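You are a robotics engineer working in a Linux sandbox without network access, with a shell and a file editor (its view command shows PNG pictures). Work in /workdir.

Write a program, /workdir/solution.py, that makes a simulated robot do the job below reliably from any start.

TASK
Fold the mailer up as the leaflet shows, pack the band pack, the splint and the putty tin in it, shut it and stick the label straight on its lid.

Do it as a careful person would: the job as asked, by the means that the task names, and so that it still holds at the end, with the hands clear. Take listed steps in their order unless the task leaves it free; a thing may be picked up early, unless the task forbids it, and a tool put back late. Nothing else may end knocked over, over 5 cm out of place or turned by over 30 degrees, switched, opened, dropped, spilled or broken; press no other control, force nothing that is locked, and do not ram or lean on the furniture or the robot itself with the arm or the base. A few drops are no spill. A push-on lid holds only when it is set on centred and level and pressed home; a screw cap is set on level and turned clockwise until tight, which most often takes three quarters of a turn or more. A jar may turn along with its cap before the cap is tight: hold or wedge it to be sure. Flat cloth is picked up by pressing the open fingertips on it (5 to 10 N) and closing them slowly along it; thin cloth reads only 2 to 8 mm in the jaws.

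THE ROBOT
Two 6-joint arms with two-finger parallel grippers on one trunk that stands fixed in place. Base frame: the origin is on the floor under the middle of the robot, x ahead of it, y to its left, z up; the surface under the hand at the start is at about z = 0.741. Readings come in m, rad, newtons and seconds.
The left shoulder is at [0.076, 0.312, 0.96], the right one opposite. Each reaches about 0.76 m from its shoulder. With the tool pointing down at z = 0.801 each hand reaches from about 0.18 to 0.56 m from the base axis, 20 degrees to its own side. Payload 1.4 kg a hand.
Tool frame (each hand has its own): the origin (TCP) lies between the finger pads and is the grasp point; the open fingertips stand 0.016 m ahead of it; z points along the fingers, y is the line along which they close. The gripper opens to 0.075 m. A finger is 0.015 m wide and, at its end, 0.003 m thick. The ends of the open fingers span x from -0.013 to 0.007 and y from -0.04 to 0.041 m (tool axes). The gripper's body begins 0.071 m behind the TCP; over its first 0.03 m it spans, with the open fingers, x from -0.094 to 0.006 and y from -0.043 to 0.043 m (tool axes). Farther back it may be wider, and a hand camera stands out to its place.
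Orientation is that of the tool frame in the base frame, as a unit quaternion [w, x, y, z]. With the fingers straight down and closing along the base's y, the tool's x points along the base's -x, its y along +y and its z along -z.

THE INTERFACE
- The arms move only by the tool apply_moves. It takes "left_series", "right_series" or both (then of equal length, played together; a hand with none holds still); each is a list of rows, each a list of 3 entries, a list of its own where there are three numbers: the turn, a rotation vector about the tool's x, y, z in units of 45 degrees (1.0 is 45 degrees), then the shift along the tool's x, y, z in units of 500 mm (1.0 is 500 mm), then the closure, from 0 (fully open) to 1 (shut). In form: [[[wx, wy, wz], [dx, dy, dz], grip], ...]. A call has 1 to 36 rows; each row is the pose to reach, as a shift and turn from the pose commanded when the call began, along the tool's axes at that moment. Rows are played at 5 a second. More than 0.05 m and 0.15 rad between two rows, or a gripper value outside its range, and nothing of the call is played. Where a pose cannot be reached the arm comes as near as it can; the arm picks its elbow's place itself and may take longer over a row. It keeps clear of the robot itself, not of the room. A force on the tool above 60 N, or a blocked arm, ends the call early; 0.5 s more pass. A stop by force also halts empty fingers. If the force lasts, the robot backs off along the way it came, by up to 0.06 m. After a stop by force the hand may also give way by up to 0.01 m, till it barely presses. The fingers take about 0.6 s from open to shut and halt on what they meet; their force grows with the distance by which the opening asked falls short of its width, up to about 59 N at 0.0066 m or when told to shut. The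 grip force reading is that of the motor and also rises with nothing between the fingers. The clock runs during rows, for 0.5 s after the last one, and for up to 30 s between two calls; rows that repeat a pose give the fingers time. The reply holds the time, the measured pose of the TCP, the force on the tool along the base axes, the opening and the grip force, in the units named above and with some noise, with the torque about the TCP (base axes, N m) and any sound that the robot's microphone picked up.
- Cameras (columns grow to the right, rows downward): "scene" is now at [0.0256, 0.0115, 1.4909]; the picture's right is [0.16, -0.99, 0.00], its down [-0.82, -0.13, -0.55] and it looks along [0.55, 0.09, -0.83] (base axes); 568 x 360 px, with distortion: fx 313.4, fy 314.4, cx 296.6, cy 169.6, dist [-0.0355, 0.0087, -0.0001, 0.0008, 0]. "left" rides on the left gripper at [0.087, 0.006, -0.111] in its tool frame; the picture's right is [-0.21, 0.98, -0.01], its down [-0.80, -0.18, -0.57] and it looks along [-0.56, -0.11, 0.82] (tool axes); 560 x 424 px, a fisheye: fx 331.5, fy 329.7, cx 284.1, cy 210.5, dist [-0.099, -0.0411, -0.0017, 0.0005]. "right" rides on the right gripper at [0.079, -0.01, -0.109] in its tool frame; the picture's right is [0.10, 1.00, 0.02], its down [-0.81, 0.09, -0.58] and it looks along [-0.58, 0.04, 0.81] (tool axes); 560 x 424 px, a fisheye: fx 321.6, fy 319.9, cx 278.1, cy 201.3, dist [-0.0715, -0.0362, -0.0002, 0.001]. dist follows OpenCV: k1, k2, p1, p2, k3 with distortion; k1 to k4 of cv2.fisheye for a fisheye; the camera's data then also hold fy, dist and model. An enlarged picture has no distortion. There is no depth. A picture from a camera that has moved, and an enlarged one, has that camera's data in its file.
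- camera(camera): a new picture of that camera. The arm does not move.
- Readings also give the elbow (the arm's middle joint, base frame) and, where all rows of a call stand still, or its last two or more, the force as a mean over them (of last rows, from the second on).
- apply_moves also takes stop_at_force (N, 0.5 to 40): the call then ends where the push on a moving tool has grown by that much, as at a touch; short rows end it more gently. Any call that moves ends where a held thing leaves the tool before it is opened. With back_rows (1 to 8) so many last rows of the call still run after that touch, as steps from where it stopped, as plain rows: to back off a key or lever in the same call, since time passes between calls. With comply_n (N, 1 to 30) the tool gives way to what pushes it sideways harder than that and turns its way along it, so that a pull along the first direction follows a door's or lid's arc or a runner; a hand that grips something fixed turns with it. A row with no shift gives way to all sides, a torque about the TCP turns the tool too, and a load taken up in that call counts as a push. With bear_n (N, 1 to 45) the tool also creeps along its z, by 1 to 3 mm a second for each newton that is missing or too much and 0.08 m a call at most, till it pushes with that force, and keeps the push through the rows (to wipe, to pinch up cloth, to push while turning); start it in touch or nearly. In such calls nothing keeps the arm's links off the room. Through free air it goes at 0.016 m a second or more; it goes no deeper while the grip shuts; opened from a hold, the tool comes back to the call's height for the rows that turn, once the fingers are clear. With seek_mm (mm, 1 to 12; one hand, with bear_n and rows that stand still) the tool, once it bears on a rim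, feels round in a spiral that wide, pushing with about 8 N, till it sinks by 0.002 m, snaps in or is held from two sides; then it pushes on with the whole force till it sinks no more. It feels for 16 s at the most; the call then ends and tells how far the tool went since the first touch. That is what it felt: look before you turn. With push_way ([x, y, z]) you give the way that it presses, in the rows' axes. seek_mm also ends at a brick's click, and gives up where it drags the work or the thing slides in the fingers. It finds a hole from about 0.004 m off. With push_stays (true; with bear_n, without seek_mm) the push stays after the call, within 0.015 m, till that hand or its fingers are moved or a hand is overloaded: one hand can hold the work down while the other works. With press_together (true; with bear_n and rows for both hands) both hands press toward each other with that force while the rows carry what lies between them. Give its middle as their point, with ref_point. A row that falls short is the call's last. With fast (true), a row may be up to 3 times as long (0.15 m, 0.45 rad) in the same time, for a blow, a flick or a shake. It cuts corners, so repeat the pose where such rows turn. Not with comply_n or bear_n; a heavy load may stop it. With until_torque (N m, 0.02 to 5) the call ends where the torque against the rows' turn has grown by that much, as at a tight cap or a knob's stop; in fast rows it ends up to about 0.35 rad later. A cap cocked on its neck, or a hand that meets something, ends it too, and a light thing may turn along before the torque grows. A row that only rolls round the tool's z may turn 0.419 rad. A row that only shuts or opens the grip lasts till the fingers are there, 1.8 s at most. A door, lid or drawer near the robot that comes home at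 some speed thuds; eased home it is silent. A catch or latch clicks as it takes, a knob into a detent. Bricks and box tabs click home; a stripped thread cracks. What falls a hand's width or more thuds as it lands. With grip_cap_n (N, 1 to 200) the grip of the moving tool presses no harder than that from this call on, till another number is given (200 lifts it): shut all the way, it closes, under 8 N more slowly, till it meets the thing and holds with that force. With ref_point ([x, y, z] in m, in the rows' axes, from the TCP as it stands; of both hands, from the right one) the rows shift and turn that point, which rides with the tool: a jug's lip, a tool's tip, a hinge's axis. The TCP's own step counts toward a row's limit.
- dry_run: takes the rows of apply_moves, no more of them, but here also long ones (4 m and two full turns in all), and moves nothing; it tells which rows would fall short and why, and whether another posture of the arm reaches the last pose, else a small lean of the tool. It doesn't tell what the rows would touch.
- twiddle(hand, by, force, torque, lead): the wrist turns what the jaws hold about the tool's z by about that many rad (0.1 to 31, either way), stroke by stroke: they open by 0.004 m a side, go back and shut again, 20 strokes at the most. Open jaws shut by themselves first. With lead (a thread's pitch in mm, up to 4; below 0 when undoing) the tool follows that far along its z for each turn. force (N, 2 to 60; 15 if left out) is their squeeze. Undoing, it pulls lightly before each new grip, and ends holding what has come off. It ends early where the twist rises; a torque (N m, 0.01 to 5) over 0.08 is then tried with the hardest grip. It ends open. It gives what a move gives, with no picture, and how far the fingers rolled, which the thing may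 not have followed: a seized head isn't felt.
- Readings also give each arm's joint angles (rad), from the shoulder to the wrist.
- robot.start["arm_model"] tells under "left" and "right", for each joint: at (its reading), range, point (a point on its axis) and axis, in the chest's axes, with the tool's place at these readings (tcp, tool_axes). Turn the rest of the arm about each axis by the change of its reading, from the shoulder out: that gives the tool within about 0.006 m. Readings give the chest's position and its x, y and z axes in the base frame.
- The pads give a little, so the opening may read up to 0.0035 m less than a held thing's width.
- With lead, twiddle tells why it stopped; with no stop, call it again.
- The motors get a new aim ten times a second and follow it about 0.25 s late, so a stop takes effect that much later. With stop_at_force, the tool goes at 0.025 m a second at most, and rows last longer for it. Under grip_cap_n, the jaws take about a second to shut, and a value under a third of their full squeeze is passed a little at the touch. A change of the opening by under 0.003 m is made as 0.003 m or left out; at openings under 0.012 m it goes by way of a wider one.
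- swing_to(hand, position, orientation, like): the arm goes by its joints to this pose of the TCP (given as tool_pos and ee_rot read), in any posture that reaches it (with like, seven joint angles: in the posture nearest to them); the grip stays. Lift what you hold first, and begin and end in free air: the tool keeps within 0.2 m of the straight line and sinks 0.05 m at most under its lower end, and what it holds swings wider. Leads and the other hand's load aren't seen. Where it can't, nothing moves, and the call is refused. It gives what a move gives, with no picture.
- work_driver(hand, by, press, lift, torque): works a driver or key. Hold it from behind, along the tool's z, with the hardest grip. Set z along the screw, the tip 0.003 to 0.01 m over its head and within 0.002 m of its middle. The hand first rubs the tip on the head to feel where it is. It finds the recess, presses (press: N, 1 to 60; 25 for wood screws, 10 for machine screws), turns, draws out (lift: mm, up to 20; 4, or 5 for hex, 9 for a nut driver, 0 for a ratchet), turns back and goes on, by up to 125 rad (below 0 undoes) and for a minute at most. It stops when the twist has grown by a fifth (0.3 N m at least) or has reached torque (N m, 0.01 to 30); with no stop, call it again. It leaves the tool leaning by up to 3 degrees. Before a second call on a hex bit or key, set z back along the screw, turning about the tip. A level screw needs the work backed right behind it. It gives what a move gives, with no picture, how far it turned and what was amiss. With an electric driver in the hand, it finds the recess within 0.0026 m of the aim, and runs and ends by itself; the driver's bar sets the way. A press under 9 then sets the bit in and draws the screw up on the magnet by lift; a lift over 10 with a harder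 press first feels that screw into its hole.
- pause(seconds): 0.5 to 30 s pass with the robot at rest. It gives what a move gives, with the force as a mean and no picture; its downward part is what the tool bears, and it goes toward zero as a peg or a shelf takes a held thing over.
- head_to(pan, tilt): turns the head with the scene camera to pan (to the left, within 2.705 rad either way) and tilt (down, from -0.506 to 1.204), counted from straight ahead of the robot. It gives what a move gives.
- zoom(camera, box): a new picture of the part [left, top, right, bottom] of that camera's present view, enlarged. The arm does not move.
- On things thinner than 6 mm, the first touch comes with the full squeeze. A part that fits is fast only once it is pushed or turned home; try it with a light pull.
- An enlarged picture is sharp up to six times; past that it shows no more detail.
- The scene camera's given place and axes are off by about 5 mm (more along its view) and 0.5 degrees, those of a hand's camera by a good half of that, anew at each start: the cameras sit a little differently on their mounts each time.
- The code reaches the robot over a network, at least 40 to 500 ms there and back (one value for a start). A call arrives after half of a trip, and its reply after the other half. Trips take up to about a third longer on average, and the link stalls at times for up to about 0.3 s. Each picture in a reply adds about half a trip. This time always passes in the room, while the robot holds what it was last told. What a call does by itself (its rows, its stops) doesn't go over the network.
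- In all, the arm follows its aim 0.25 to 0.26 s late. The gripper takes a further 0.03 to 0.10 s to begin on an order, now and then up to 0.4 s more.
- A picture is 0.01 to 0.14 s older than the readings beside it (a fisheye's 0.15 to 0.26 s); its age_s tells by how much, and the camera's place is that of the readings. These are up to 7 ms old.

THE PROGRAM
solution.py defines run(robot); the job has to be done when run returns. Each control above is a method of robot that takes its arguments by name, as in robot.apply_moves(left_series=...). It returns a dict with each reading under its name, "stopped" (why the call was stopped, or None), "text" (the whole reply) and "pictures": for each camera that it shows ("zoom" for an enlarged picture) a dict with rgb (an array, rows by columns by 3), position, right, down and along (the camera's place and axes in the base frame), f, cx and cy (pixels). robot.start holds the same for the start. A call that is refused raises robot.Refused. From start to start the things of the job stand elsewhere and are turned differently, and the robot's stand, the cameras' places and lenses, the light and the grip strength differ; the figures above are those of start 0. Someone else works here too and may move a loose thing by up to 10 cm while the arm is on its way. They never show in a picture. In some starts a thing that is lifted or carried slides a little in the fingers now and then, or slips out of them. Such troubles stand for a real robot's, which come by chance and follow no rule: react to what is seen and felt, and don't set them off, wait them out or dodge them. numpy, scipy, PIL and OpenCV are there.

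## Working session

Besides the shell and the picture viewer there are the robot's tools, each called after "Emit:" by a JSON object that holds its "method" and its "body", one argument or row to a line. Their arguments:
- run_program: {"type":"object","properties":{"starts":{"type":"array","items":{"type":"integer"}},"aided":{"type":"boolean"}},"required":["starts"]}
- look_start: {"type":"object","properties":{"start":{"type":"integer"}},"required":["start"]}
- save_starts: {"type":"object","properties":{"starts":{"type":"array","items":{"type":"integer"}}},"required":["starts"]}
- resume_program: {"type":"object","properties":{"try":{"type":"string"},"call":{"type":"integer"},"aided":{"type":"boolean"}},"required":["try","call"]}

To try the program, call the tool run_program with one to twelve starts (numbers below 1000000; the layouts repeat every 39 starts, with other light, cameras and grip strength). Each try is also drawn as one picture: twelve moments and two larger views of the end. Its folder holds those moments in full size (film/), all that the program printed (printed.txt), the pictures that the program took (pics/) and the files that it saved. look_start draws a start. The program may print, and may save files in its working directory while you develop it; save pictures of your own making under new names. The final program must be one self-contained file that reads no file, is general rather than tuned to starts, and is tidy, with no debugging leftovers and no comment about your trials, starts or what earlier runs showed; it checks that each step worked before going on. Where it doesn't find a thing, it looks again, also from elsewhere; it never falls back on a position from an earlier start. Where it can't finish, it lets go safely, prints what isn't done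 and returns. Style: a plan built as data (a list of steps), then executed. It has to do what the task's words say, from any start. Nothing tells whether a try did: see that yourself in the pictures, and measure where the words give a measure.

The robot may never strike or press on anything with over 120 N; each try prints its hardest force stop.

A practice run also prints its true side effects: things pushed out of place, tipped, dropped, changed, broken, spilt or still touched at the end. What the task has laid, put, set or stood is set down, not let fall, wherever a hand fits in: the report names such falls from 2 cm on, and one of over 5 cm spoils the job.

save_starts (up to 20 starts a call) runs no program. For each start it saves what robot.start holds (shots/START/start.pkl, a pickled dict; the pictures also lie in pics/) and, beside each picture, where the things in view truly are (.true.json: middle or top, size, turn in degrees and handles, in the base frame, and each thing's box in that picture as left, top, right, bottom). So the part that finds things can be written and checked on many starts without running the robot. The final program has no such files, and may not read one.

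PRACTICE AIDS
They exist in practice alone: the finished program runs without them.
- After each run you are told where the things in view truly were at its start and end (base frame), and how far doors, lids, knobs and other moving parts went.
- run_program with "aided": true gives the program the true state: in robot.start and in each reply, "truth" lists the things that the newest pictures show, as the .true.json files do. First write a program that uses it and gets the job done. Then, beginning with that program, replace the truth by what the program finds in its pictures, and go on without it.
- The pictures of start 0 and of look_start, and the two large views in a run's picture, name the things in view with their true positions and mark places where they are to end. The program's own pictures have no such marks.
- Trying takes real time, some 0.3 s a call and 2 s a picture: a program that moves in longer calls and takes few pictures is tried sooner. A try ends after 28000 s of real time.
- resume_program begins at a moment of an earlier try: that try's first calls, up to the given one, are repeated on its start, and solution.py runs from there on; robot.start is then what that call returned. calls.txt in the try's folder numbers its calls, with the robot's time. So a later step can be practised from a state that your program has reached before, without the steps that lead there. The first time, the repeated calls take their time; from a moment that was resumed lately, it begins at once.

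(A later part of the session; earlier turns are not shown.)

```bash
cd /workdir && cat src/work.py src/slide.py src/fold.py
```

```text
# ---------------------------------------------------------------- working on the mailer

BRACE = np.array([0.45, 0.45, 0])
PARKED = {hand: pose(axes(-EZ, -EX), (0.27, -0.45 * SIDE[hand], 1.0)) for hand in HANDS}


def box_points(T, size, step=0.02):
    """Points on the sides and top of a box that stands on the origin of T."""
    grid = np.stack(np.meshgrid(*[np.linspace(-0.5, 0.5, 2 + int(s / step)) for s in size]), -1).reshape(-1, 3)
    grid = grid[(np.abs(grid).max(1) == 0.5) & (grid[:, 2] > -0.5)]
    return apply(T, (grid + [0, 0, 0.5]) * size)


@dataclass
class Stroke:
    """Stops with the tool poses chosen for them."""

    hand: str
    stops: list
    poses: np.ndarray

    def __getitem__(self, part):
        return Stroke(self.hand, self.stops[part], self.poses[part])


class Bench:
    """The robot together with what is known of the things on the table."""

    def __init__(self, rig):
        self.rig, self.arms = rig, rig.arms
        self.mailer = None
        self.angles = {name: 0.0 for name in PANELS}
        self.things = {}
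        self.holds = {}
        self.random = np.random.default_rng(0)

    def room(self, hand, angles=None, without=(), other=None):
        """The room for a hand, with the other arm where it is, or at the given poses and closure."""
        points = [apply(self.mailer, raised_points({**self.angles, **(angles or {})}, without))]
        points += [cloud for name, cloud in self.things.items() if name not in without]
        arm = self.arms[OTHER[hand]]
        return Room(hand, self.mailer[2, 3], np.vstack(points),
                    whole_arm(arm.hand, *(other or ([arm.at, arm.aim], arm.closure))))

    def plan(self, hand, *choices, alone=True):
        """The best of several lists of stops, as a stroke. Alone: the other arm will be out of the way."""
        found, trouble = [], None
        for stops in choices:
            other = (PARKED[OTHER[hand]], 1.0) if alone else None
            try:
                found.append((*plan_stroke(self.mailer, stops, (self.room(hand, stop.angles, stop.without, other)
                                                                for stop in stops)), stops))
            except Trouble as error:
                trouble = error
        if not found:
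            raise trouble
        poses, _, stops = min(found, key=lambda entry: entry[1])
        return Stroke(hand, stops, poses)

    def travel(self, hand, goal, closure=1.0):
        """Takes a hand through free air to a pose."""
        self.let_go(hand)
        arm = self.arms[hand]
        joints = self.room(hand).route(arm.aim, goal, min(closure, arm.closure), self.random)
        if not self.rig.follow(hand, joints, closure):
            raise Trouble(f"the {hand} hand was stopped on its way")

    def begin(self, stroke):
        """Travels to a stroke's first stop and gives the rest of it."""
        self.travel(stroke.hand, stroke.poses[0], stroke.stops[0].closure)
        return stroke[1:]

    def pushed(self, stroke, extra=0.0):
        return [pushing(stroke.hand, T, self.mailer[:3, :3] @ stop.force + extra)
                for stop, T in zip(stroke.stops, stroke.poses)]

    def play(self, stroke, extra=0.0, **options):
        """Plays a stroke; a hand that holds the mailer braces against its push."""
        paths = {stroke.hand: [(T, stop.closure) for stop, T in zip(stroke.stops, self.pushed(stroke, extra))]}
        for hand, (T, force) in self.holds.items():
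            paths[hand] = [pushing(hand, T, force - self.mailer[:3, :3] @ (BRACE * stop.force)) for stop in stroke.stops]
        if not self.rig.move(paths, [stop.speed for stop in stroke.stops], **options):
            raise Trouble(f"the {stroke.hand} hand was stopped in its stroke")

    def short_of(self, stroke):
        return apply(stroke.poses[-1], TIP) - apply(self.arms[stroke.hand].at, TIP)

    def settle(self, stroke, most=4.0, repeats=3):
        """At a stroke's last stop, pushes on harder or softer (by so many newtons at most) till the tips are there."""
        way, extra = unit(np.diff(apply(stroke.poses[-2:], TIP), axis=0)[0]), 0.0
        for _ in range(repeats):
            lag = self.short_of(stroke) @ way
            if abs(lag) > MM:
                extra = np.clip(extra + 220 * lag, -most / 2, most)
                self.play(stroke[-1:], extra * way)

    def home_in(self, hand, goal, within=0.8 * MM):
        """In free air, makes up for what the tool falls short of a pose."""
        arm = self.arms[hand]
        for _ in range(3):
            lag = apply(goal, TIP) - apply(arm.at, TIP)
            if not within < np.linalg.norm(lag) < 0.012:
                break
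            self.rig.move({hand: [pose(None, 0.7 * lag) @ arm.aim]})

    def tip(self, hand):
        """Where the fingertips are in the mailer's frame, in mm."""
        return apply(inverse(self.mailer) @ self.arms[hand].at, TIP) / MM

    def hold(self, spots, *strokes, press=22):
        """Pins the mailer down at one of the spots with the shut tips of the hand that these strokes leave free."""
        hand, stops = OTHER[strokes[0].hand], [stop for stroke in strokes for stop in stroke.stops]
        poses = np.vstack([[*stroke.poses, *self.pushed(stroke)] for stroke in strokes])
        room = self.room(hand, other=(poses, min(stop.closure for stop in stops)))
        room.points = np.vstack([room.points] + [apply(self.mailer, raised_points({**self.angles, **stop.angles}))
                                                 for stop in stops])
        room.points = room.points[np.unique((room.points / 0.01).round(), axis=0, return_index=True)[1]]
        like = near(2, (-0.4 * SIDE[hand], 0.2, -1), 60)
        brace = -BRACE * max((stop.force for stop in stops), key=np.linalg.norm)
        stop = either([touch((*spot, 3), EZ, like, force=brace - press * EZ) for spot in spots])
        T = plan_stroke(self.mailer, [stop], [room])[0][0]
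        self.travel(hand, pose(None, 0.02 * EZ) @ T)
        force = -press * EZ * min(1, 0.165 / gap(T, pushing(hand, T, -press * EZ))[0])
        for force in np.outer((1, 0.8, 0.6), force):
            if self.rig.move({hand: [pushing(hand, T, force * share) for share in (0, 0.2, 0.45, 0.7, 1)]},
                             [0.07, 0.1, 0.16, 0.16, 0.16]):
                self.holds[hand] = T, force
                return
        raise Trouble(f"the {hand} hand cannot hold the mailer down")

    def let_go(self, hand):
        if hand in self.holds:
            T, force = self.arms[hand].at, self.holds.pop(hand)[1]
            self.rig.move({hand: [pushing(hand, T, force * share) for share in (0.7, 0.45, 0.2, 0)]
                           + [pose(None, 0.025 * EZ) @ T]}, 0.16)

    def step_back(self):
        """Takes both hands out of the head camera's way."""
        for hand in sorted(HANDS, key=lambda hand: hand in self.holds):
            if gap(self.arms[hand].aim, PARKED[hand])[0] > 0.01:
                self.travel(hand, PARKED[hand])


def on_panel(name, x, y, angles, off=0, **more):
    """A stop with the fingertips on a panel's outside, at a place of the flat blank (mm), or so far off it."""
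    place = folded(angles)[name]
    return touch(apply(place, np.array([x, y, -off]) * MM) / MM, -place[:3, 2], angles=angles, **more)


FINGER_EDGES = np.array([(x, side * (2.5 + 0.37 * back), 16 - back) for back in range(0, 50, 4)
                         for x in (7, -9 - 1.27 * back) for side in (-1, 1)]) * MM


def behind(name, x, y, angles, like, off=0, **more):
    """A stop with shut fingers laid on a panel's outside, their tips over a place of the flat blank (mm)."""
    place, outline = folded(angles)[name], PANELS[name][3]
    costs = like(TURNS)
    turns = place[:3, :3].T @ TURNS[np.isfinite(costs)]
    flat = pose(turns, np.array([x, y, 0]) * MM - turns @ TIP)
    points = apply(flat, FINGER_EDGES)
    over = np.all((points[..., :2] > outline.min(0)[:2]) & (points[..., :2] < outline.max(0)[:2]), -1)
    depth = np.where(over, points[..., 2], 0).max(1)
    flat[:, 2, 3] -= depth + off * MM
    return Stop(place @ flat, costs[np.isfinite(costs)] + ((points[..., 2].max(1) + depth) / 0.03) ** 2, angles, **more)


def astride(name, x, y, angles, bends, ways, **more):
    """A stop with a finger on each face of a panel and the tips at a place of the flat blank (mm).

    bends: what the panel's own crease may be; ways: where the tool may point, in degrees from the blank's x.
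    """
    ways = np.asarray(ways, float) * DEG
    turns = np.array([axes(z, s * np.cross(EZ, z)) for s in (1, -1) for z in rot(np.outer(ways, EZ)) @ EX])
    flat = pose(turns, np.array([x, y, 1.5]) * MM - turns @ TIP)
    poses = np.vstack([folded({**angles, name: bend})[name] @ flat for bend in bends])
    costs = np.repeat(((np.array(bends) - np.mean(bends)) / 40) ** 2, len(flat))
    return Stop(poses, costs, angles, grasps=np.tile(1e3 * np.concatenate([ways, ways + 10]), len(bends)),
                **{"without": (name,), **more})


# ---------------------------------------------------------------- sliding the blank

def slide(bench, goal):
    """Presses on the flat blank with the shut tips of both hands and slides it to a pose."""
    frames, paths = blend(bench.mailer, goal, np.linspace(0, 1, 5)), {}
    for hand in HANDS:
        spot = np.array([SIDE[hand] * 135, 0, 3])
        stop = touch(spot, EZ, near(2, -EZ, 40), force=-8 * EZ)
        stops = [replace(stop, poses=inverse(bench.mailer) @ frame @ stop.poses, grasps=1e3 * np.arange(len(stop.costs)))
                 for frame in frames]
        poses = bench.plan(hand, stops).poses
        bench.travel(hand, pose(None, 0.02 * EZ) @ poses[0])
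        ways = unit(np.gradient(apply(frames, spot * MM), axis=0))
        paths[hand] = ([poses[0], pushing(hand, poses[0], stop.force)]
                       + [pushing(hand, T, stop.force + 3.6 * way) for T, way in zip(poses, ways)]
                       + [pushing(hand, poses[-1], stop.force), poses[-1], pose(None, 0.025 * EZ) @ poses[-1]])
    bench.rig.move(paths, 0.06)
    bench.mailer = goal


# ---------------------------------------------------------------- strokes that fold

LEANS = (42, 30, 18, 8)


def prising(panel, hinge, out, radius, top, push, lift, tilt):
    """Stops that raise a flat flap: a finger lands beside its edge, pushes on it and takes it up by friction."""
    hinge, crease = np.array([*hinge, 0.0]), np.cross(out, EZ)
    tilts = np.tile(np.arange(-42, 43, 7), 2)
    costs = ((tilts - tilt) / (20 if tilt else 40)) ** 2
    # The pad stands almost upright, and its lower corner leads: else it is a ramp that rides over the card.
    turns = (rot(np.outer(np.sign(tilts), EZ) * -6 * DEG) @ rot(-crease * 6 * DEG) @ rot(np.outer(tilts, out) * DEG)
             @ np.repeat([axes(-EZ, crease), axes(-EZ, -crease)], len(tilts) // 2, 0))

    def stop(angle, reach, push=0.0, up=0.0, height=0.0, speed=0.08):
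        return touch(hinge + rot(crease * angle * DEG) @ out * reach + EZ * height, EZ, lambda _: costs,
                     out, turns, closure=0, force=up * EZ - push * rot(crease * 0.7 * angle * DEG) @ out,
                     without=(panel,), speed=speed, grasps=1e3 * np.arange(len(turns)))

    return ([stop(0, radius + 8, height=18), stop(0, radius + 8), stop(0, radius + 8, 0, -4),
             stop(0, radius + 1, 7.5, -4.5, speed=0.035), stop(0, radius + 1, push, -2, speed=0.04),
             stop(0, radius + 1, push, 0, speed=0.02)]
            + [stop(a, radius + 1, push, lift * min(1, a / 12), speed=0.01 + a / 2000) for a in np.linspace(0, top, 6)[1:]]
            + [stop(top - 8, radius + 2, speed=0.15), stop(top - 15, radius + 18)])


def crease_push(panel, angles, radius, length=200):
    """About the force that holds a panel at its angle, at a distance (mm) from a crease of some length."""
    return folded(angles)[panel][:3, 2] * (0.45 + 0.006 * angles[panel]) * length / radius


def shovel_turns(way, spread=(-20, -10, 0, 10, 20), slopes=(27, 33)):
    """Orientations in which the lower finger is a flat wedge that points along a level way."""
    return np.array([axes(heading * math.cos(slope * DEG) - EZ * math.sin(slope * DEG), side * np.cross(heading, EZ))
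                     for heading in rot(np.outer(spread, EZ) * DEG) @ unit(way) for slope in slopes for side in (1, -1)])


def eased(stops):
    """The same stops backwards, with the push fading out."""
    return [replace(stop, force=np.array(stop.force) * share)
            for stop, share in zip(stops[::-1], np.linspace(0.7, 0, len(stops)))]


def back_lifting(hand):
    """Stops that slide the lower of the open fingers under a wing, up to its crease, and lift lid and back wall."""
    s = SIDE[hand]
    more = dict(closure=0, without=("lid", f"{hand} wing"))
    entry = [touch((s * x, 192, z), EZ, near(2, (-s, 0, 0), 50), -EZ, shovel_turns((-s, 0.2, 0)),
                   force=-s * push * EX, speed=0.05, **more)
             for x, z, push in ((162, 22, 0), (158, 1, 0), (120, 1, 0), (101, 1, 1.5))]

    def stop(angle, x=98):
        angles = {"back": angle, "lid": 5 + angle / 20}
        place, across = folded(angles)["lid"], rot(EX * min(angle, 100) * DEG) @ EZ
        return touch(apply(place, np.array([s * x, 192, 0]) * MM) / MM, -place[:3, 2],
                     both(near(2, (-s, 0.1, -0.4), 36), near(1, across, 50, True)), -across,
                     angles=angles, force=crease_push("back", angles, 130), **more)

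    lift = [stop(angle) for angle in (10, 22, 36, 52, 70, 88, 104, 122)]
    return entry + lift + eased([stop(54, 170)] + lift[3:-1])


def back_pressing(hand, now, over):
    """Stops that bend the standing back wall far over with shut fingers, so that it springs back upright."""
    def stop(angle, off=0):
        angles = {"back": angle, "lid": 2}
        x, y = np.interp(angle, (55, 100), (80, 25)), np.interp(angle, (45, 100), (185, 134))
        return behind("lid", SIDE[hand] * x, y, angles, near(2, (-SIDE[hand], 0, -1), 75), off, speed=0.05,
                      force=crease_push("back", angles, y - 62) * np.clip((angle - now) / 50, 0, 1))

    way = [stop(now, 25)] + [stop(angle) for angle in np.linspace(now, over, 6)]
    return way + eased([stop(88, 25)] + [stop(angle) for angle in np.linspace(88, over, 5)[:-1]])


def leaning(out, lean, skews=(-12, 0, 12)):
    """Orientations whose fingers close across a crease and lean outward from it, with their costs."""
    crease, tilts = np.cross(out, EZ), np.tile(np.arange(-56, 57, 8), 2)
    turns = (rot(-crease * lean * DEG) @ rot(np.outer(tilts, out) * DEG)
             @ np.repeat([axes(-EZ, crease), axes(-EZ, -crease)], len(tilts) // 2, 0))
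    return (np.vstack([rot(EZ * skew * DEG) @ turns for skew in skews]),
            np.concatenate([(tilts / 45) ** 2 + abs(skew) / 30 for skew in skews]))


def rearing(panel, edge, out, way, back, lean, length):
    """Stops that put a leaning finger under the raised edge of a panel and take it through a list of creases.

    back: the creases on the way back, as the card follows the finger. length: of the crease, in mm.
    """
    crease, (turns, costs) = np.cross(out, EZ), leaning(out, lean)
    costs += ((42 - lean) / 45) ** 2

    def stop(angles, off=0.0, high=0.0):
        place, slope = folded(angles)[panel], sum(angles.values())
        point = apply(place, np.array([*edge, 0]) * MM) / MM - 17 * rot(crease * max(slope, 90 - lean) * DEG) @ out
        point = np.maximum(point, (-np.inf, -np.inf, 1)) + off * out + high * EZ
        rise = min(90 - slope, lean + 12) * DEG
        size = (0.45 + 0.006 * max(angles.values())) * length / np.interp(slope + lean, (70, 90), (40, 46))
        size *= np.clip((slope - sum(way[0].values())) / 20, 0, 1) / math.sin(slope * DEG + rise)
        return touch(point, EZ if slope < 40 else -place[:3, 2], lambda _: costs, out, turns, angles=angles,
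                     force=size * (EZ * math.sin(rise) - out * math.cos(rise)), without=tuple(angles), speed=0.05,
                     closure=closure_for(np.interp(slope, (60, 120), (75, 40))))

    return ([stop(way[0], 22, 20), stop(way[0], 14)] + [stop(angles) for angles in way]
            + eased([stop(back[-1], 20, 5)] + [stop(angles) for angles in back[::-1]]))


def front_turning(x, now, over, lean):
    way, back = np.linspace(now, over, 9), np.linspace(over, 88, 5)[1:]
    return rearing("front", (x, -124.5), -EY, *([{"front": a} for a in part] for part in (way, back)), lean, 200)


def ear_turning(ear, angles, over):
    """Stops that swing an ear far into the box with shut fingers."""
    hand, wall, _ = ear.split()
    now = angles[ear]

    def stop(angle, off=0):
        then = {**angles, ear: angle}
        y = np.interp(angle, (0, 70, 130), (73, 79, 71)) * (1 if wall == "back" else -1)
        return behind(ear, SIDE[hand] * 146, y, then, near(2, (-SIDE[hand], 0.2, -1.2), 60),
                      off, force=crease_push(ear, then, 46, 57) * np.clip((angle - now) / 50, 0, 1), speed=0.05)

    way = [stop(now, 16)] + [stop(angle) for angle in np.linspace(now, over, 7)]
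    return way + eased([stop(75, 20)] + [stop(angle) for angle in np.linspace(75, over, 5)[:-1]])


def ear_pressing(ear, angles):
    """Stops that set shut fingertips across an ear's top edge and draw it down to the floor: its wall stands upright."""
    hand, wall, _ = ear.split()
    turns = TURNS[(np.abs(TURNS[:, 0, 0]) > 0.75) & (np.abs(TURNS[:, 2, 0]) < 0.2) & (TURNS[:, 2, 2] < -0.5)]

    def stop(angle, high=0.0, press=0.0):
        place = folded({**angles, wall: angle})[ear]
        point = apply(place, np.array([SIDE[hand] * 125, 120 if wall == "back" else -120, 1.5]) * MM) / MM
        return touch(point + high * EZ, EZ, both(near(2, -EZ, 70), near(0, EX, 45, True)), None, turns, angles={wall: angle}, force=-press * EZ,
                     without=(ear,), speed=0.04, grasps=1e3 * np.arange(len(turns)))

    now = angles[wall]
    return [stop(now, 22), stop(now, 0, 2), stop(now, 0, 6), stop(92, 0, 8), stop(88, 3), stop(86, 25)]


def side_panels(hand):
    return tuple(f"{hand} {name}" for name in ("outer", "top", "inner", "front ear", "back ear"))


def side_angles(hand, outer, rolled):
    """The creases of a side wall whose inner part is rolled so far."""
    top = np.interp(rolled, (0, 68, 117, 180), (0, 54, 78, 90))
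    return dict(zip(side_panels(hand), (outer, top, rolled - top)))


def side_creasing(hand, skew):
    """Stops that clamp the inner wall together with the narrow top, bend both far over and raise the outer wall.

    Pushed from outside, the top would stay half bent and the tabs would not reach their slots.
    """
    s, y, names = SIDE[hand], 1.3 * skew - 42, side_panels(hand)

    def stop(outer, top, press=0.0, out=0, opening=0):
        angles = dict(zip(names, (outer, top, 0)))
        return astride(names[1], s * (167.5 + 8 * math.sin(skew * DEG) + out), y, angles, [top], [90 + s * (90 - skew)],
                       without=names, speed=0.04, force=-press * EZ, closure=closure_for(opening))

    turns = stop(10, 23).poses[:, :3, :3]
    entry = [touch((s * x, y, z), EZ, None, -EZ, turns, closure=closure_for(opening), without=names, speed=0.05)
             for x, z, opening in ((250, 22, 44), (245, 2, 44), (200, 2, 30))]
    return (entry + [stop(10, 23, opening=14)] + [stop(10, 23), stop(6, 45, 3), stop(2, 70, 6), stop(0, 92, 8), stop(0, 108, 9)]
            + [stop(20, 96, 1), stop(40, 80), stop(55, 68, -2), stop(42, 62), stop(30, 60), stop(30, 60, 0, 5, 36),
               stop(30, 60, 0, 85, 36)])


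def side_lifting(hand, now):
    """Stops that stand the outer wall up with shut fingers."""
    s, outer = SIDE[hand], f"{hand} outer"

    def stop(angle, off=0):
        like = both(near(2, (-s, 0.3, -0.7), 32), near(1, (-0.6 * s, 0, 1), 40, True))
        return behind(outer, s * 152, -5, {outer: angle}, like, off, without=side_panels(hand), speed=0.05,
                      force=crease_push(outer, {outer: angle}, 52, 125) * np.clip((angle - now) / 30, 0, 1))

    def away(angle):
        return replace(stop(angle), poses=pose(None, 0.025 * s * EX) @ stop(angle).poses)

    way = [away(now)] + [stop(angle) for angle in np.linspace(now, 91, 5)]
    return way + eased([away(48)] + [stop(angle) for angle in (48, 59, 70, 81)])


def side_rolling(hand, y, angles):
    """Stops that roll the inner wall over with one finger, while the other bears up the outer wall."""
    s, outer, inner = SIDE[hand], f"{hand} outer", f"{hand} inner"
    now = np.array([angles[outer], angles[f"{hand} top"] + angles[inner]])

    def stop(raised, rolled, off=0):
        then = side_angles(hand, raised, rolled)
        places = folded(then)
        high, radius = np.interp(rolled, (90, 170), (46, 27)), np.interp(raised + rolled, (120, 200, 260), (20, 34, 38))
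        point = apply(places[inner], np.array([s * (173.1 + radius), y, -off]) * MM) / MM
        span = point - apply(places[outer], np.array([s * (103.2 + high), y, 0]) * MM) / MM
        turns, costs = leaning(s * EX, min(50, math.atan2(span[2], -s * span[0]) / DEG), (0,))
        share = np.clip((raised - now[0]) / (88 - now[0]), 0, 1)
        return touch(point, -places[inner][:3, 2], lambda _: costs, -s * EX, turns, angles=then, speed=0.03,
                     closure=closure_for(min(46, np.linalg.norm(span)) + off), without=side_panels(hand),
                     force=share * np.array([-2.4 * s, 0, -np.interp(raised + rolled, (150, 200, 270), (0, 3, 1.5))]))

    upright = 86, max(now[1], 98)
    way = [*np.linspace(now, upright, 4), *np.linspace(upright, (89, 168), 5)[1:]]
    turns, costs = leaning(s * EX, 0, (0,))
    nip = [touch((s * 100, y, z), None, lambda _: costs, None, turns, angles=side_angles(hand, 90, 180), speed=0.03,
                 closure=closure_for(8), without=side_panels(hand), force=(-s, 0, -press)) for z, press in ((27, 4), (18, 11))]
    return [stop(*now, 20)] + [stop(*pair) for pair in way] + nip


# ---------------------------------------------------------------- steps that fold

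def prise(bench, hand, panel, hinge, out, radius, top, lift, spots, attempt, tilt=0):
    stroke = bench.plan(hand, prising(panel, hinge, out, radius, top, min(6 + 2 * lift + 1.5 * attempt, 16), lift, tilt))
    bench.hold(spots, stroke, press=25)
    for _ in range(2):
        bench.play(bench.begin(stroke)[:-2])
        caught = np.linalg.norm(bench.short_of(stroke[:-2])) < 0.024
        if caught:
            bench.settle(stroke[:-2], 3, 2)
            bench.rig.wait(3)
        bench.play(stroke[-2:])
        if caught:
            return


def bend_over(bench, stroke, dwell=8):
    """Plays a stroke, staying a while before its last five stops, so that the crease takes the bend."""
    bench.play(stroke[:-5])
    bench.settle(stroke[:-5])
    bench.rig.wait(dwell)
    bench.play(stroke[-5:])
    bench.angles.update(stroke.stops[-1].angles)


def raise_back(bench, attempt):
    hand, angles = "left", bench.angles
    s = SIDE[hand]
    if angles["back"] > 40:
        stroke = bench.plan(hand, back_pressing(hand, angles["back"], 149))
        bench.hold([(-s * 120, -15), (-s * 135, -15)], stroke)
        bend_over(bench, bench.begin(stroke))
    elif angles[f"{hand} wing"] > 8:
        stroke = bench.plan(hand, back_lifting(hand))
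        bench.hold([(-s * 55, 0), (-s * 72, 5), (-s * 120, 0)], stroke, press=25)
        bend_over(bench, bench.begin(stroke), 5)
    else:
        prise(bench, hand, f"{hand} wing", (s * 92.2, 192), s * EX, 53.5, 42, 2.7, [(-s * 45, 195), (-s * 45, 175)], attempt)


def raise_front(bench, attempt):
    hand, now = "left", bench.angles["front"]
    s = SIDE[hand]
    if now > 8:
        stroke = bench.plan(hand, *(front_turning(s * 32, now, 149, lean) for lean in LEANS))
        bench.hold([(-s * x, 25) for x in (20, 40, 60, 120)], stroke)
        bend_over(bench, bench.begin(stroke))
    else:
        prise(bench, hand, "front", (-s * 26, -61.5), -EY, 63, 45, 4.2, [(-s * x, 10) for x in (56, 64, 72, 82)], attempt, -s * 42)


def fold_ear(bench, attempt, ear):
    hand = ear.split()[0]
    stroke = bench.plan(hand, ear_turning(ear, bench.angles, 142))
    bench.hold([(-SIDE[hand] * x, 0) for x in (30, 55, 75)], stroke, press=14)
    bend_over(bench, bench.begin(stroke), 5)


def roll_side(bench, attempt, hand):
    s, angles = SIDE[hand], bench.angles
    spots = [(-s * x, 0) for x in (25, 50)]
    if angles[f"{hand} outer"] > 25:
        stroke = bench.plan(hand, *(side_rolling(hand, y, angles) for y in (-20, 0, 20)))
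        bench.hold(spots, stroke, press=18)
        bench.play(bench.begin(stroke))
        bench.rig.grip(hand, 1, grip_cap_n=15)
        bench.rig.wait(2)
        bench.rig.grip(hand, closure_for(24), grip_cap_n=200)
        bench.angles.update(side_angles(hand, 90, 180))
        bench.rig.move({hand: [pose(None, 0.07 * EZ) @ bench.arms[hand].aim]})
    elif angles[f"{hand} top"] + angles[f"{hand} inner"] > 8:
        stroke = bench.plan(hand, *(side_lifting(hand, angles, lean) for lean in LEANS))
        bench.hold(spots, stroke, press=18)
        bend_over(bench, bench.begin(stroke), 5)
    else:
        prise(bench, hand, f"{hand} inner", (s * 170, 0), s * EX, 63.7, 52, 2.4, spots, attempt)
```

```bash
cd /workdir && cat exp/dev.py; head -c 600 exp/stored.py
```

```text
# ---- development helpers
import time
np.set_printoptions(formatter={'float':lambda v:'%.0f'%v},linewidth=200)
_LOG=open('log.txt','w')
def log(*a):
    print(*a,file=_LOG);_LOG.flush()
TRUE_NAMES={'front wall':'front','back wall':'back','lid':'lid','tuck flap':'tuck'};SHORT={'front':'F','back':'B','lid':'lid','tuck':'tuck'}
for _s in HANDS:
    for _n,_m,_k in (('front ear','front ear','fe'),('back ear','back ear','be'),('outer wall','outer','o'),('wall top','top','t'),('inner wall','inner','i'),('lid wing','wing','w')):
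        TRUE_NAMES[f'{_s} {_n}']=f'{_s} {_m}';SHORT[f'{_s} {_m}']=_s[0].upper()+_k
TRUTH={};TRUE_ANGLES={}
def take_truth(r):
    for t in r.get('truth',[]):
        TRUTH[t['name']]=t
        if 'now' in t and t['name'][7:] in TRUE_NAMES: TRUE_ANGLES[TRUE_NAMES[t['name'][7:]]]=t['now']
KNOWN=('stops so far','stopped in','time_s','left_','right_','chest','head pan','left joints','right joints')
_note=Rig.note
def _noted(self,r):
    c=TRUTH.get('mailer');take_truth(r);d=TRUTH.get('mailer')
    if c and (math.dist(c['centre'],d['centre'])>.004 or abs(c['yaw']-d['yaw'])>2):
        import traceback;log('   MOVED',f"[{r['time_s']:.0f}s]",np.subtract(d['centre'],c['centre'])*1000,d['yaw']-c['yaw'],[f.name for f in traceback.extract_stack()[-7:-1] if f.name[0]!='_'])
    e=' ; '.join(l for l in r['text'].split('\n') if l and not l.startswith(KNOWN))
    if e or r['stopped']: log('   >>',f"[{r['time_s']:.0f}s]",r['stopped'] or '',e[:260])
    return _note(self,r)
Rig.note=_noted
DIG=[0]
def tstr(r):
    if 'mailer' not in TRUTH: return ''
    t=TRUTH['mailer'];fresh={TRUE_NAMES.get(u['name'][7:]) for u in r.get('truth',[])}
    return f"M{[int(round(v*1000)) for v in t['centre']]} {t['yaw']:.0f} t{t['tilt']} | "+' '.join(sorted(f"{SHORT[n]}{'=' if n in fresh else '~'}{a:.{DIG[0]}f}" for n,a in TRUE_ANGLES.items() if abs(a)>2.5))
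def true_mailer():
    m=TRUTH['mailer'];z=m['centre'][2]-0.0015
    P,Q=[np.zeros(2)],[m['centre'][:2]];F=folded(TRUE_ANGLES)
    return level(*m['centre'][:2],(m['centre'][2]+sum(m['foot_top_z']))/3-0.0015,m['yaw']*DEG)
def sync(b):
    b.mailer=true_mailer();b.angles.update(TRUE_ANGLES)
    for n in ('band pack','splint','putty tin'):
        if n in TRUTH: t=TRUTH[n];b.things[n]=box_points(level(*t['centre'][:2],t['foot_top_z'][0],t['yaw']*DEG),t['size'])
    if 'label' in TRUTH and 'feeder' not in b.things:
        t=TRUTH['label'];b.things['feeder']=box_points(level(*t['centre'][:2],b.mailer[2,3],t['yaw']*DEG)@pose(None,[0,0.025,0]),(0.12,0.145,0.078))
def state(b,tag,*hands):
    rig=b.rig;s=f"[{rig.reply['time_s']:.0f}s] {tag}: ";Mi=inverse(b.mailer)
    for h in hands:
        a=rig.arms[h];A=Mi@a.at;C=Mi@a.aim
        s+=f"{h[0]} tip{apply(A,TIP)*1000} F{Mi[:3,:3]@a.force} o{a.opening*1000:.0f} "
    log(s,tstr(rig.reply))
def show(b,poses):
    Mi=inverse(b.mailer)
    log('   plan',' '.join('z%s x%s'%tuple(''.join('%+d'%round(v*9) for v in (Mi@T)[:3,k]) for k in (2,0))+';' for T in poses))
def stored_bench(robot,known='',st=12):
    LONG={v:k for k,v in SHORT.items()}
    for w in known.replace('~','=').split(): TRUE_ANGLES[LONG[w.split('=')[0]]]=float(w.split('=')[1])
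    take_truth(robot.start)
    if st is None:
        c=TRUTH['mailer']['centre'];st=min({0:(.407,-.007),12:(.45,.119),25:(.447,.078)}.items(),key=lambda kv:math.hypot(kv[1][0]-c[0],kv[1][1]-c[1]))[0]
    if 'left' not in robot.start['pictures'] or 'scene' not in robot.start['pictures']:
        r=robot.pause(seconds=0.5)
        for h in ('left','right','scene'): p=robot.camera(camera=h);take_truth(p);r['pictures'].update(p['pictures'])
        robot.start=r
    rig=Rig(robot)
    for h in HANDS:
        e,m=STORED[f'{st} {h}'];rig.arms[h].errors=np.array(e);rig.arms[h].mount=np.array(m)
        u,_,v=np.linalg.svd(rig.arms[h].mount[:3,:3]);rig.arms[h].mount[:3,:3]=u@v
    rig.sc=View(robot.start['pictures']['scene'])
    b=Bench(rig);sync(b);return b
def shot(b,p=(0,0,30),w=110):
    rig=b.rig;u=rig.sc.project(apply(b.mailer,np.array(p)*MM));u=np.clip(u,[w+1,w*.63+1],[567-w,359-w*.63])
    r=rig.robot.zoom(camera='scene',box=[int(u[0]-w),int(u[1]-w*.63),int(u[0]+w),int(u[1]+w*.63)]);take_truth(r);return r
FAKE=False
def peek(b,h,p,w=50):
    if FAKE: return
    a=b.arms[h];v=View(b.rig.robot.start['pictures'][h]);u=v.project(apply(b.mailer,np.array(p)*MM),a.at@a.camera_mount())
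    u=np.clip(u,[w+1,w*.63+1],[559-w,423-w*.63])
    take_truth(b.rig.robot.zoom(camera=h,box=[int(u[0]-w),int(u[1]-w*.63),int(u[0]+w),int(u[1]+w*.63)]))

_hold=Bench.hold
def _held(self,spots,*a,**k):
    _hold(self,spots,*a,**k);h=OTHER[a[0].hand];A=self.arms[h]
    state(self,f"held z{(inverse(self.mailer)@A.at)[:3,2]*9}",h)
Bench.hold=_held
_play=Bench.play
VERB=[0];SHOTS=[0]
def _played(self,st,*a,**k):
    n=len(st.stops);step=VERB[0] or n
    for i in range(0,n,step):
        p=st[i:i+step];_play(self,p,*a,**k)
        if SHOTS[0] and not a: self.rig.reply['truth']=shot(self).get('truth',[])
        if VERB[0] or not a and n!=5 and n!=2: state(self,f"  {i+len(p.stops)}/{n} lag{self.mailer[:3,:3].T@self.short_of(p)*1000}"+(' x%.1f'%np.linalg.norm(a[0]) if a else ''),st.hand)
Bench.play=_played
_plan=Bench.plan
def _planned(self,*a,**k):
    t=time.process_time();s=_plan(self,*a,**k);show(self,s.poses[::2]);return s
Bench.plan=_planned
def look(b,tag='',**fake):
    b.step_back();log(f'LOOK {tag} [{b.rig.reply["time_s"]:.0f}s]',tstr(shot(b,(0,20,40),125)))
    if FAKE: b.angles.update({k.replace('_',' '):v for k,v in fake.items()})
    else: sync(b)
_wait=Rig.wait
def _waited(self,*a):
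    _wait(self,*a)
    if VERB[0]: log('  waited',[round(a.opening*1000,1) for a in self.arms.values()],tstr(self.reply))
Rig.wait=_waited

def guarded(f):
    def run(robot):
        try: f(robot)
        except Trouble as e:
            import traceback;log('Trouble',e,[x.name for x in traceback.extract_tb(e.__traceback__)][1:])
    return run
def why(b,hand,stop,alone=False):
    r=b.room(hand,stop.angles,stop.without,(PARKED[OTHER[hand]],1.) if alone else None);T=b.mailer@stop.poses;ok=solve_arm(hand,T)[1]>.04
    log('why: reach',ok.sum(),'of',len(ok));T=T[ok]
    if not len(T): return
    g=r.clearance(T,stop.closure,True);F=folded({**b.angles,**stop.angles})
    for k in np.argsort(-g)[:3]:
        parts={n:apply(b.mailer@F[n],PANEL_POINTS[n]) for n in PANELS if n not in stop.without};parts={n:p[p[:,2]>b.mailer[2,3]+.005] for n,p in parts.items()};parts.update(b.things)
        far=whole_arm(OTHER[hand],PARKED[OTHER[hand]],1.)
        base=Room(hand,r.table,np.zeros((0,3)),far).clearance(T[k:k+1],stop.closure,True)[0]
        gs={n:Room(hand,-1,p,far).clearance(T[k:k+1],stop.closure,True)[0] for n,p in parts.items() if len(p)}
        log('  why z',(inverse(b.mailer)@T[k])[:3,2]*9,'x',(inverse(b.mailer)@T[k])[:3,0]*9,'table/trunk %.0f other %.0f'%(base*1e3,r.from_other(T[k:k+1],stop.closure)[0]*1e3),{n:round(v*1e3) for n,v in gs.items() if v<.006})
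_plan2=Bench.plan
def _why_planned(self,hand,*choices,**k):
    try: return _plan2(self,hand,*choices,**k)
    except Trouble as e:
        m=re.search(r'stop (\d+)',str(e))
        if m and WHY[0]: why(self,hand,choices[-1][int(m[1])],k.get('alone',True))
        raise
WHY=[1]
Bench.plan=_why_planned
STORED={'25 left': ([-0.07683, 0.02005, -0.08732, 0.00384, -0.00568, 0.0025, -0.01729, 0.00612, 0.00302, 0.00044, 0.00027, 0.00077, 0.0004, 0.00219, 0.00196, -0.00133, 0.00158, -0.001, 0.00244, 0.00089, -0.00042], [[-0.11269, -0.82956, -0.54694, 0.08338], [0.99331, -0.08008, -0.0832, 0.0118], [0.02522, -0.55265, 0.83303, -0.1047], [0.0, 0.0, 0.0, 1.0]]), '25 right': ([-0.02154, -0.02509, -0.01291, -0.00836, -0.00566, -0.01037, -0.00585, -0.00124, 0.00286, 0.00053, 0.00034, 0.00184, 0.00031, 0.004, 0.00165, -0.00536, -0.00332, -0.00249, -0.00039, 0.00364, 0.00518], [[0.04096, -0.78131, -0.6228,
```

View /workdir/tmp/m.jpg

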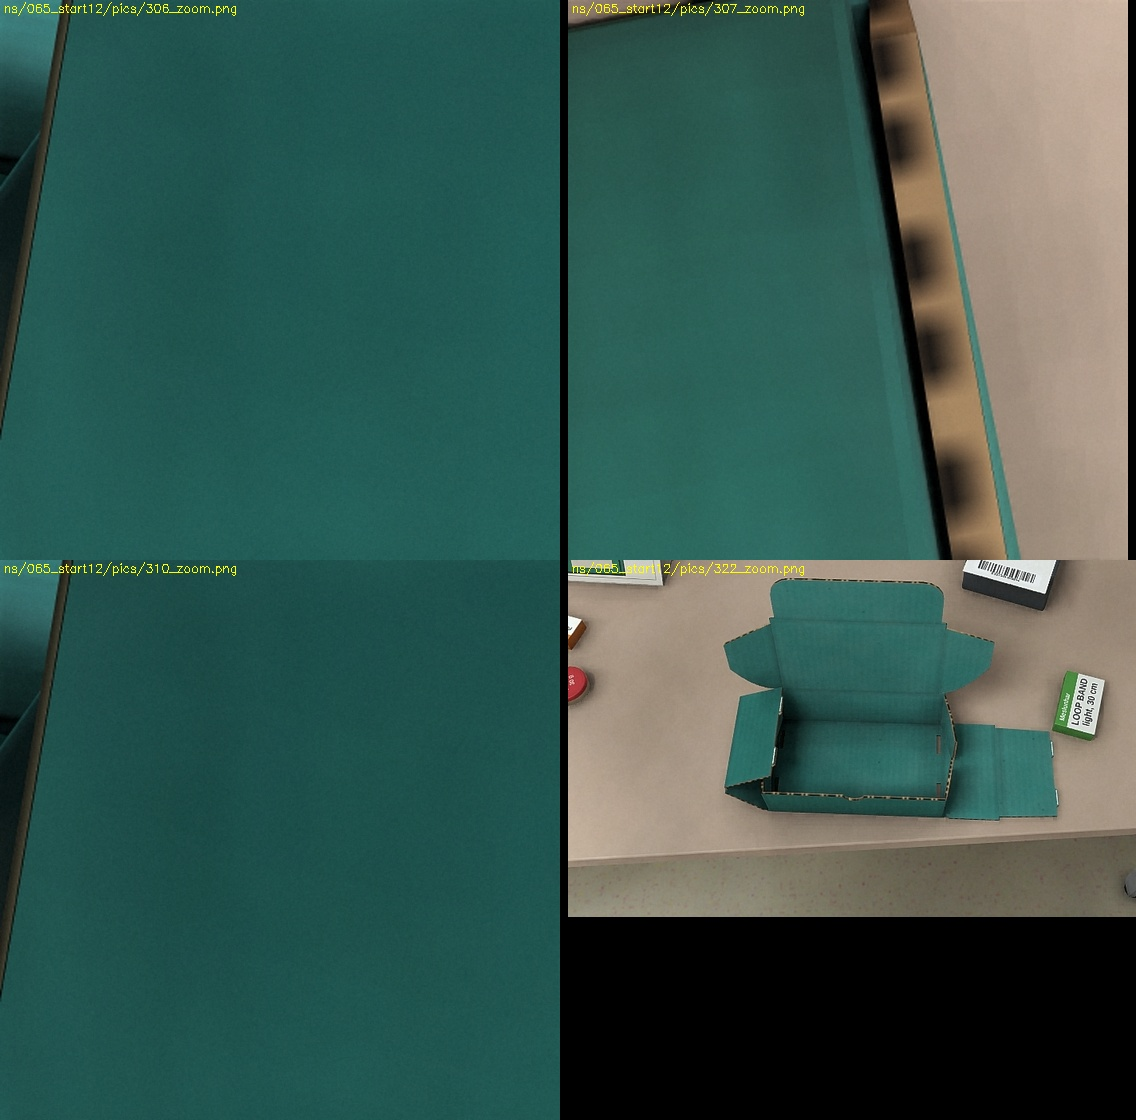

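```bash
cd /workdir && sed -n 36,90p src/motion.py
```

```text
    """Roughly how far points in the tool's frame are from the gripper, all in mm."""
    half = (1 - closure) * FULL_OPENING / 2 / MM
    out, ahead, wide = np.abs(y) - half, z - 16, np.abs(x + 44) - 51
    finger = np.maximum.reduce([-out, out - 27, 0.94 * (out - 2.5) + 0.35 * ahead, wide, ahead, -66 - z,
                                0.79 * ahead - 0.61 * (x + 7)])
    plate = np.maximum.reduce([wide, np.abs(y) - 43, np.abs(z + 76) - 14])
    motor = np.maximum(np.sqrt((x + 47) ** 2 + y ** 2) - 34, np.abs(z + 120) - 35)
    camera = np.sqrt((x - np.clip(x, -20, 86)) ** 2 + y ** 2 + (z + 122) ** 2) - np.clip(x / 4, 8, 20)
    return np.minimum.reduce([finger, plate, motor, camera]), np.sqrt(x ** 2 + out ** 2 + ahead ** 2)


def nearest(centres, radii, points, reach=0.0):
    """For each set of balls, its least distance from points (or from balls with the radii in reach)."""
    flat, points = centres.reshape(-1, 3).astype(np.float32), points.astype(np.float32)
    squares = (flat ** 2).sum(1)[:, None] - 2 * flat @ points.T + (points ** 2).sum(1)
    least = (np.sqrt(np.maximum(squares, 0)) - np.float32(reach)).min(1)
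    return (least.reshape(centres.shape[:2]) - radii).min(1)


class Room:
    """What one arm has to keep clear of: the table, points of things, the other arm and the robot's trunk."""

    def __init__(self, hand, table, points, other):
        self.hand, self.table, self.points, self.other = hand, table, points, other

    def from_other(self, T, closure):
        (arm, arm_radii), (tool, tool_radii) = arm_balls(self.hand, solve_arm(self.hand, T)[0]), gripper_balls(T, closure)
        return nearest(np.concatenate([arm, tool], 1), np.concatenate([arm_radii, tool_radii]), *self.other)

    def clearance(self, T, closure, touching=False):
        """The least gap at each pose. A touching tool is forgiven what is close to its fingertips."""
        arm, arm_radii = arm_balls(self.hand, solve_arm(self.hand, T)[0])
        half = (1 - closure) * FULL_OPENING / 2 / MM
        corners = [(x, s * y, z) for x in (7, -95) for s in (-1, 1) for y, z in ((half + 27, -50), (43, -66))]
        corners += [(104, 0, -118), (90, 0, -104)] + ([] if touching else [(0, -half, 17), (0, half, 17)])
        gaps = np.minimum(apply(T, np.array(corners) * MM)[..., 2].min(1), (arm[..., 2] - arm_radii).min(1))
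        gaps -= self.table + CARD
        for centre, limit in ((apply(T, [-0.044, 0, -0.085]), 0.232), (arm[:, 0], 0.188), (apply(T, [0.086, 0, -0.122]), 0.16)):
            gaps = np.minimum(gaps, np.maximum(centre[:, 0] - limit, centre[:, 2] - 0.79 - limit))
        gaps = np.minimum(gaps, self.from_other(T, closure))
        left = np.flatnonzero(gaps > -0.02) if len(self.points) else []
        for first in range(0, len(left), 100):
            some = left[first:first + 100]
            back = inverse(T[some]).astype(np.float32) / np.float32(MM)
            x, y, z = np.moveaxis(back[:, :3, :3] @ self.points.T.astype(np.float32) + back[:, :3, 3:], 1, 0)
            away, from_tips = from_gripper(x, y, z, closure)
            if touching:
                away += np.maximum(0, 16 - 0.3 * from_tips)
            gaps[some] = np.minimum.reduce([gaps[some], away.min(1) * MM,
                                            nearest(arm[some, :6], arm_radii[:6], self.points)])
        return gaps

    def route(self, start, goal, closure, random):
        """Joint vectors of a free way between two poses."""
        ends = np.array([start, goal])
```

```bash
cd /workdir && cp src/fold.py old/fold_v7.py && python3 - <<'E'
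import re
p='src/core.py';s=open(p).read()
s=s.replace('''def pushing(hand, T, force):
    """The pose to ask of the soft joints so that the fingertips, stopped at T, push with this force."""''','''def pushing(hand, T, force, at=TIP):
    """The pose to ask of the soft joints so that a point of the tool, stopped at T, pushes with this force."""''').replace("levers = np.cross(lines, apply(T, TIP)","levers = np.cross(lines, apply(T, at)")
s=s.replace("TIP = np.array([-1, 0, 16]) * MM\n","TIP = np.array([-1, 0, 16]) * MM\nPALM = np.array([7, 0, -62]) * MM\n")
open(p,'w').write(s)
p='src/fold.py';s=open(p).read()
s=s.replace('''        share = np.clip((raised - now[0]) / (88 - now[0]), 0, 1)
''','''        costs = np.where(turns[:, 1, 0] < 0, ((turns[:, 1, 2] - 0.74) * np.interp(rolled, (100, 168), (3, 20))) ** 2, np.inf)
        share = np.clip((raised - now[0]) / (88 - now[0]), 0, 1)
''')
a=s.index("    turns, costs = leaning(s * EX, 0, (0,))\n    nip");b=s.index("    return [stop(*now, 20)]")
s=s[:a]+'''    turns = axes((0, 0.74, -0.67), -EY)[None]
    nip = [touch((s * 100, y, 27), None, None, None, turns, angles=side_angles(hand, 90, 180), speed=0.03,
                 closure=closure_for(13), without=side_panels(hand), force=(-s, 0, -2))]
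'''+s[b:]
open(p,'w').write(s)
E
cat > exp/e30.py <<'E'
@guarded
def run(robot):
    b=stored_bench(robot,'B=86 F=86 Lbe~82 Lfe~82 Li~61 Lo~52 Lt~53 Lw~21 Rbe=76 Rfe=80');A=b.angles
    hand='left';s=SIDE[hand];o=OTHER[hand]
    stroke = b.plan(hand, *(side_rolling(hand, y, A) for y in (30,)))
    b.hold([(-s * x, 0) for x in (25, 45)], stroke, press=16);DIG[0]=1
    r=b.begin(stroke);VERB[0]=1;b.play(r);b.angles.update(side_angles(hand,90,180))
    b.rig.grip(hand, 1, grip_cap_n=6);b.rig.wait(1)
    T=stroke.poses[-1]
    for d,f in ((4,5),(8,10),(11,15),(12,20),(14,26),(16,32)):
        if 'click' in b.rig.heard: break
        b.rig.move({hand:[pushing(hand,pose(None,-d*MM*EZ)@T,-f*EZ-s*b.mailer[:3,0],PALM)]});state(b,f'press {f} z{(inverse(b.mailer)@b.arms[hand].at)[:3,2]*100}',hand)
    shot(b,(-100,0,40),50)
    b.rig.move({hand:[b.arms[hand].at]})
    b.rig.grip(hand, closure_for(b.arms[hand].opening/MM+14), grip_cap_n=200);b.rig.wait()
    b.rig.move({hand: [(pose(None, 0.07 * EZ) @ b.arms[hand].aim,0.1)]})
    look(b,hand)
E
export M="dict(centre=[.384,.044,.736],yaw=-91)"; sh f.sh e30; python3 - <<'E'
import json
for t in json.load(open('/workdir/shots/12/pics/000_scene.true.json')) if True else []:
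    pass
d=json.load(open('/workdir/shots/12/pics/000_scene.true.json'))
d=d if isinstance(d,list) else d.get('things',d)
for t in d:
    if 'left inner' in t['name'] or 'tuck' in t['name'] or t['name']=='mailer lid': print(t)
E
```

```text
   plan z+5+7-4 x+5-6-4; z+4+7-4 x+5-6-5; z+2+7-6 x+2-6-6; z+1+7-6 x+1-6-7; z+0+7-6 x+0-6-7;
 cpu 1.0682718753814697
{'name': 'mailer left inner wall', 'centre': [0.429, 0.322, 0.736], 'handles': [[0.426, 0.345, 0.736]], 'moves': 'turns', 'axis': [0.99, 0.11, 0.0], 'pivot': [0.432, 0.291, 0.736], 'now': 0.0, 'shut_open': [90.0, 0.0], 'box': [176, 171, 203, 208]}
```

Emit:
{"method": "resume_program", "body": {
  "try": "064_start12",
  "call": 236,
  "aided": true
}}

```text
start 12: the program ran to its end; ended at 648 s after 37 calls; force stops 0; side effects: none; picture: runs/066_start12/film.png
truly, at the start (base frame, m): mailer middle [0.45, 0.119, 0.736], turned -84.0 degrees; band pack middle [0.473, -0.23, 0.743], turned -16.0 degrees; mailer inside top [0.454, 0.119, 0.737], turned -84.0 degrees; splint middle [0.573, 0.466, 0.744], turned 74.0 degrees; putty tin middle [0.482, 0.424, 0.743], turned 27.0 degrees; label middle [0.66, -0.149, 0.809], turned -109.0 degrees; mailer right front ear middle [0.372, -0.017, 0.736], turned to -0.0 degrees (shut 90.0, open 0.0); mailer right wall top middle [0.468, -0.05, 0.736], turned to 0.0 degrees (shut 90.0, open 0.0); mailer right inner wall middle [0.472, -0.084, 0.736], turned to 0.0 degrees (shut 90.0, open 0.0); mailer right outer wall middle [0.464, -0.015, 0.736], turned to 0.0 degrees (shut 90.0, open 0.0); mailer front wall middle [0.358, 0.109, 0.736], turned to 0.0 degrees (shut 90.0, open 0.0); mailer right back ear middle [0.555, 0.002, 0.736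], turned to 0.0 degrees (shut 90.0, open 0.0); mailer back wall middle [0.543, 0.129, 0.736], turned to -0.0 degrees (shut 90.0, open 0.0); mailer left front ear middle [0.346, 0.236, 0.736], turned to -0.0 degrees (shut 90.0, open 0.0); mailer left inner wall middle [0.429, 0.322, 0.736], turned to 0.0 degrees (shut 90.0, open 0.0); mailer right lid wing middle [0.647, 0.024, 0.736], turned to 0.0 degrees (shut 90.0, open 0.0)
truly, at the end (base frame, m): mailer middle [0.385, 0.044, 0.736], turned -91.0 degrees; band pack middle [0.473, -0.23, 0.743], turned -16.0 degrees; mailer inside top [0.389, 0.044, 0.737], turned -91.0 degrees; splint middle [0.573, 0.466, 0.744], turned 74.0 degrees; putty tin middle [0.482, 0.424, 0.743], turned 27.0 degrees; label middle [0.66, -0.149, 0.809], turned -109.0 degrees; mailer left wall top middle [0.387, 0.185, 0.789], turned to 53.5 degrees (shut 90.0, open 0.0); mailer left lid wing middle [0.455, 0.158, 0.859], turned to 16.5 degrees (shut 90.0, open 0.0); mailer left inner wall middle [0.386, 0.154, 0.799], turned to 60.5 degrees (shut 90.0, open 0.0); mailer left front ear middle [0.348, 0.148, 0.769], turned to 82.3 degrees (shut 90.0, open 0.0); mailer left outer wall middle [0.386, 0.167, 0.761], turned to 52.0 degrees (shut 90.0, open 0.0); mailer right inner wall middle [0.382, -0.16, 0.736], turned to -0.0 degrees (shut 90.0, open 0.0); mailer left back ear middle [0.424, 0.147, 0.769], turned to 82.1 degrees (shut 90.0, open 0.0); mailer right wall top middle [0.382, -0.126, 0.736], turned to 0.6 degrees (shut 90.0, open 0.0); mailer right lid wing middle [0.458, -0.072, 0.859], turned to 0.2 degrees (shut 90.0, open 0.0)
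truly, parts that move: mailer right front ear turns from 90 (shut) to 0 (open) degrees: -0 at the start, -0 to 80.4 on the way, 80.4 at the end; mailer right wall top turns from 90 (shut) to 0 (open) degrees: 0 at the start, 0 to 0.6 on the way, 0.6 at the end; mailer right inner wall turns from 90 (shut) to 0 (open) degrees: 0 at the start, 0 to 0 on the way, -0 at the end; mailer right outer wall turns from 90 (shut) to 0 (open) degrees: 0 at the start, 0 to 0.2 on the way, 0.2 at the end; mailer front wall turns from 90 (shut) to 0 (open) degrees: 0 at the start, 0 to 85.7 on the way, 83.6 at the end; mailer right back ear turns from 90 (shut) to 0 (open) degrees: 0 at the start, 0 to 76.2 on the way, 76.2 at the end; mailer back wall turns from 90 (shut) to 0 (open) degrees: -0 at the start, -0 to 86 on the way, 83.6 at the end; mailer left front ear turns from 90 (shut) to 0 (open) degrees: -0 at the start, -0 to 90.2 on the way, 82.3 at the end
```

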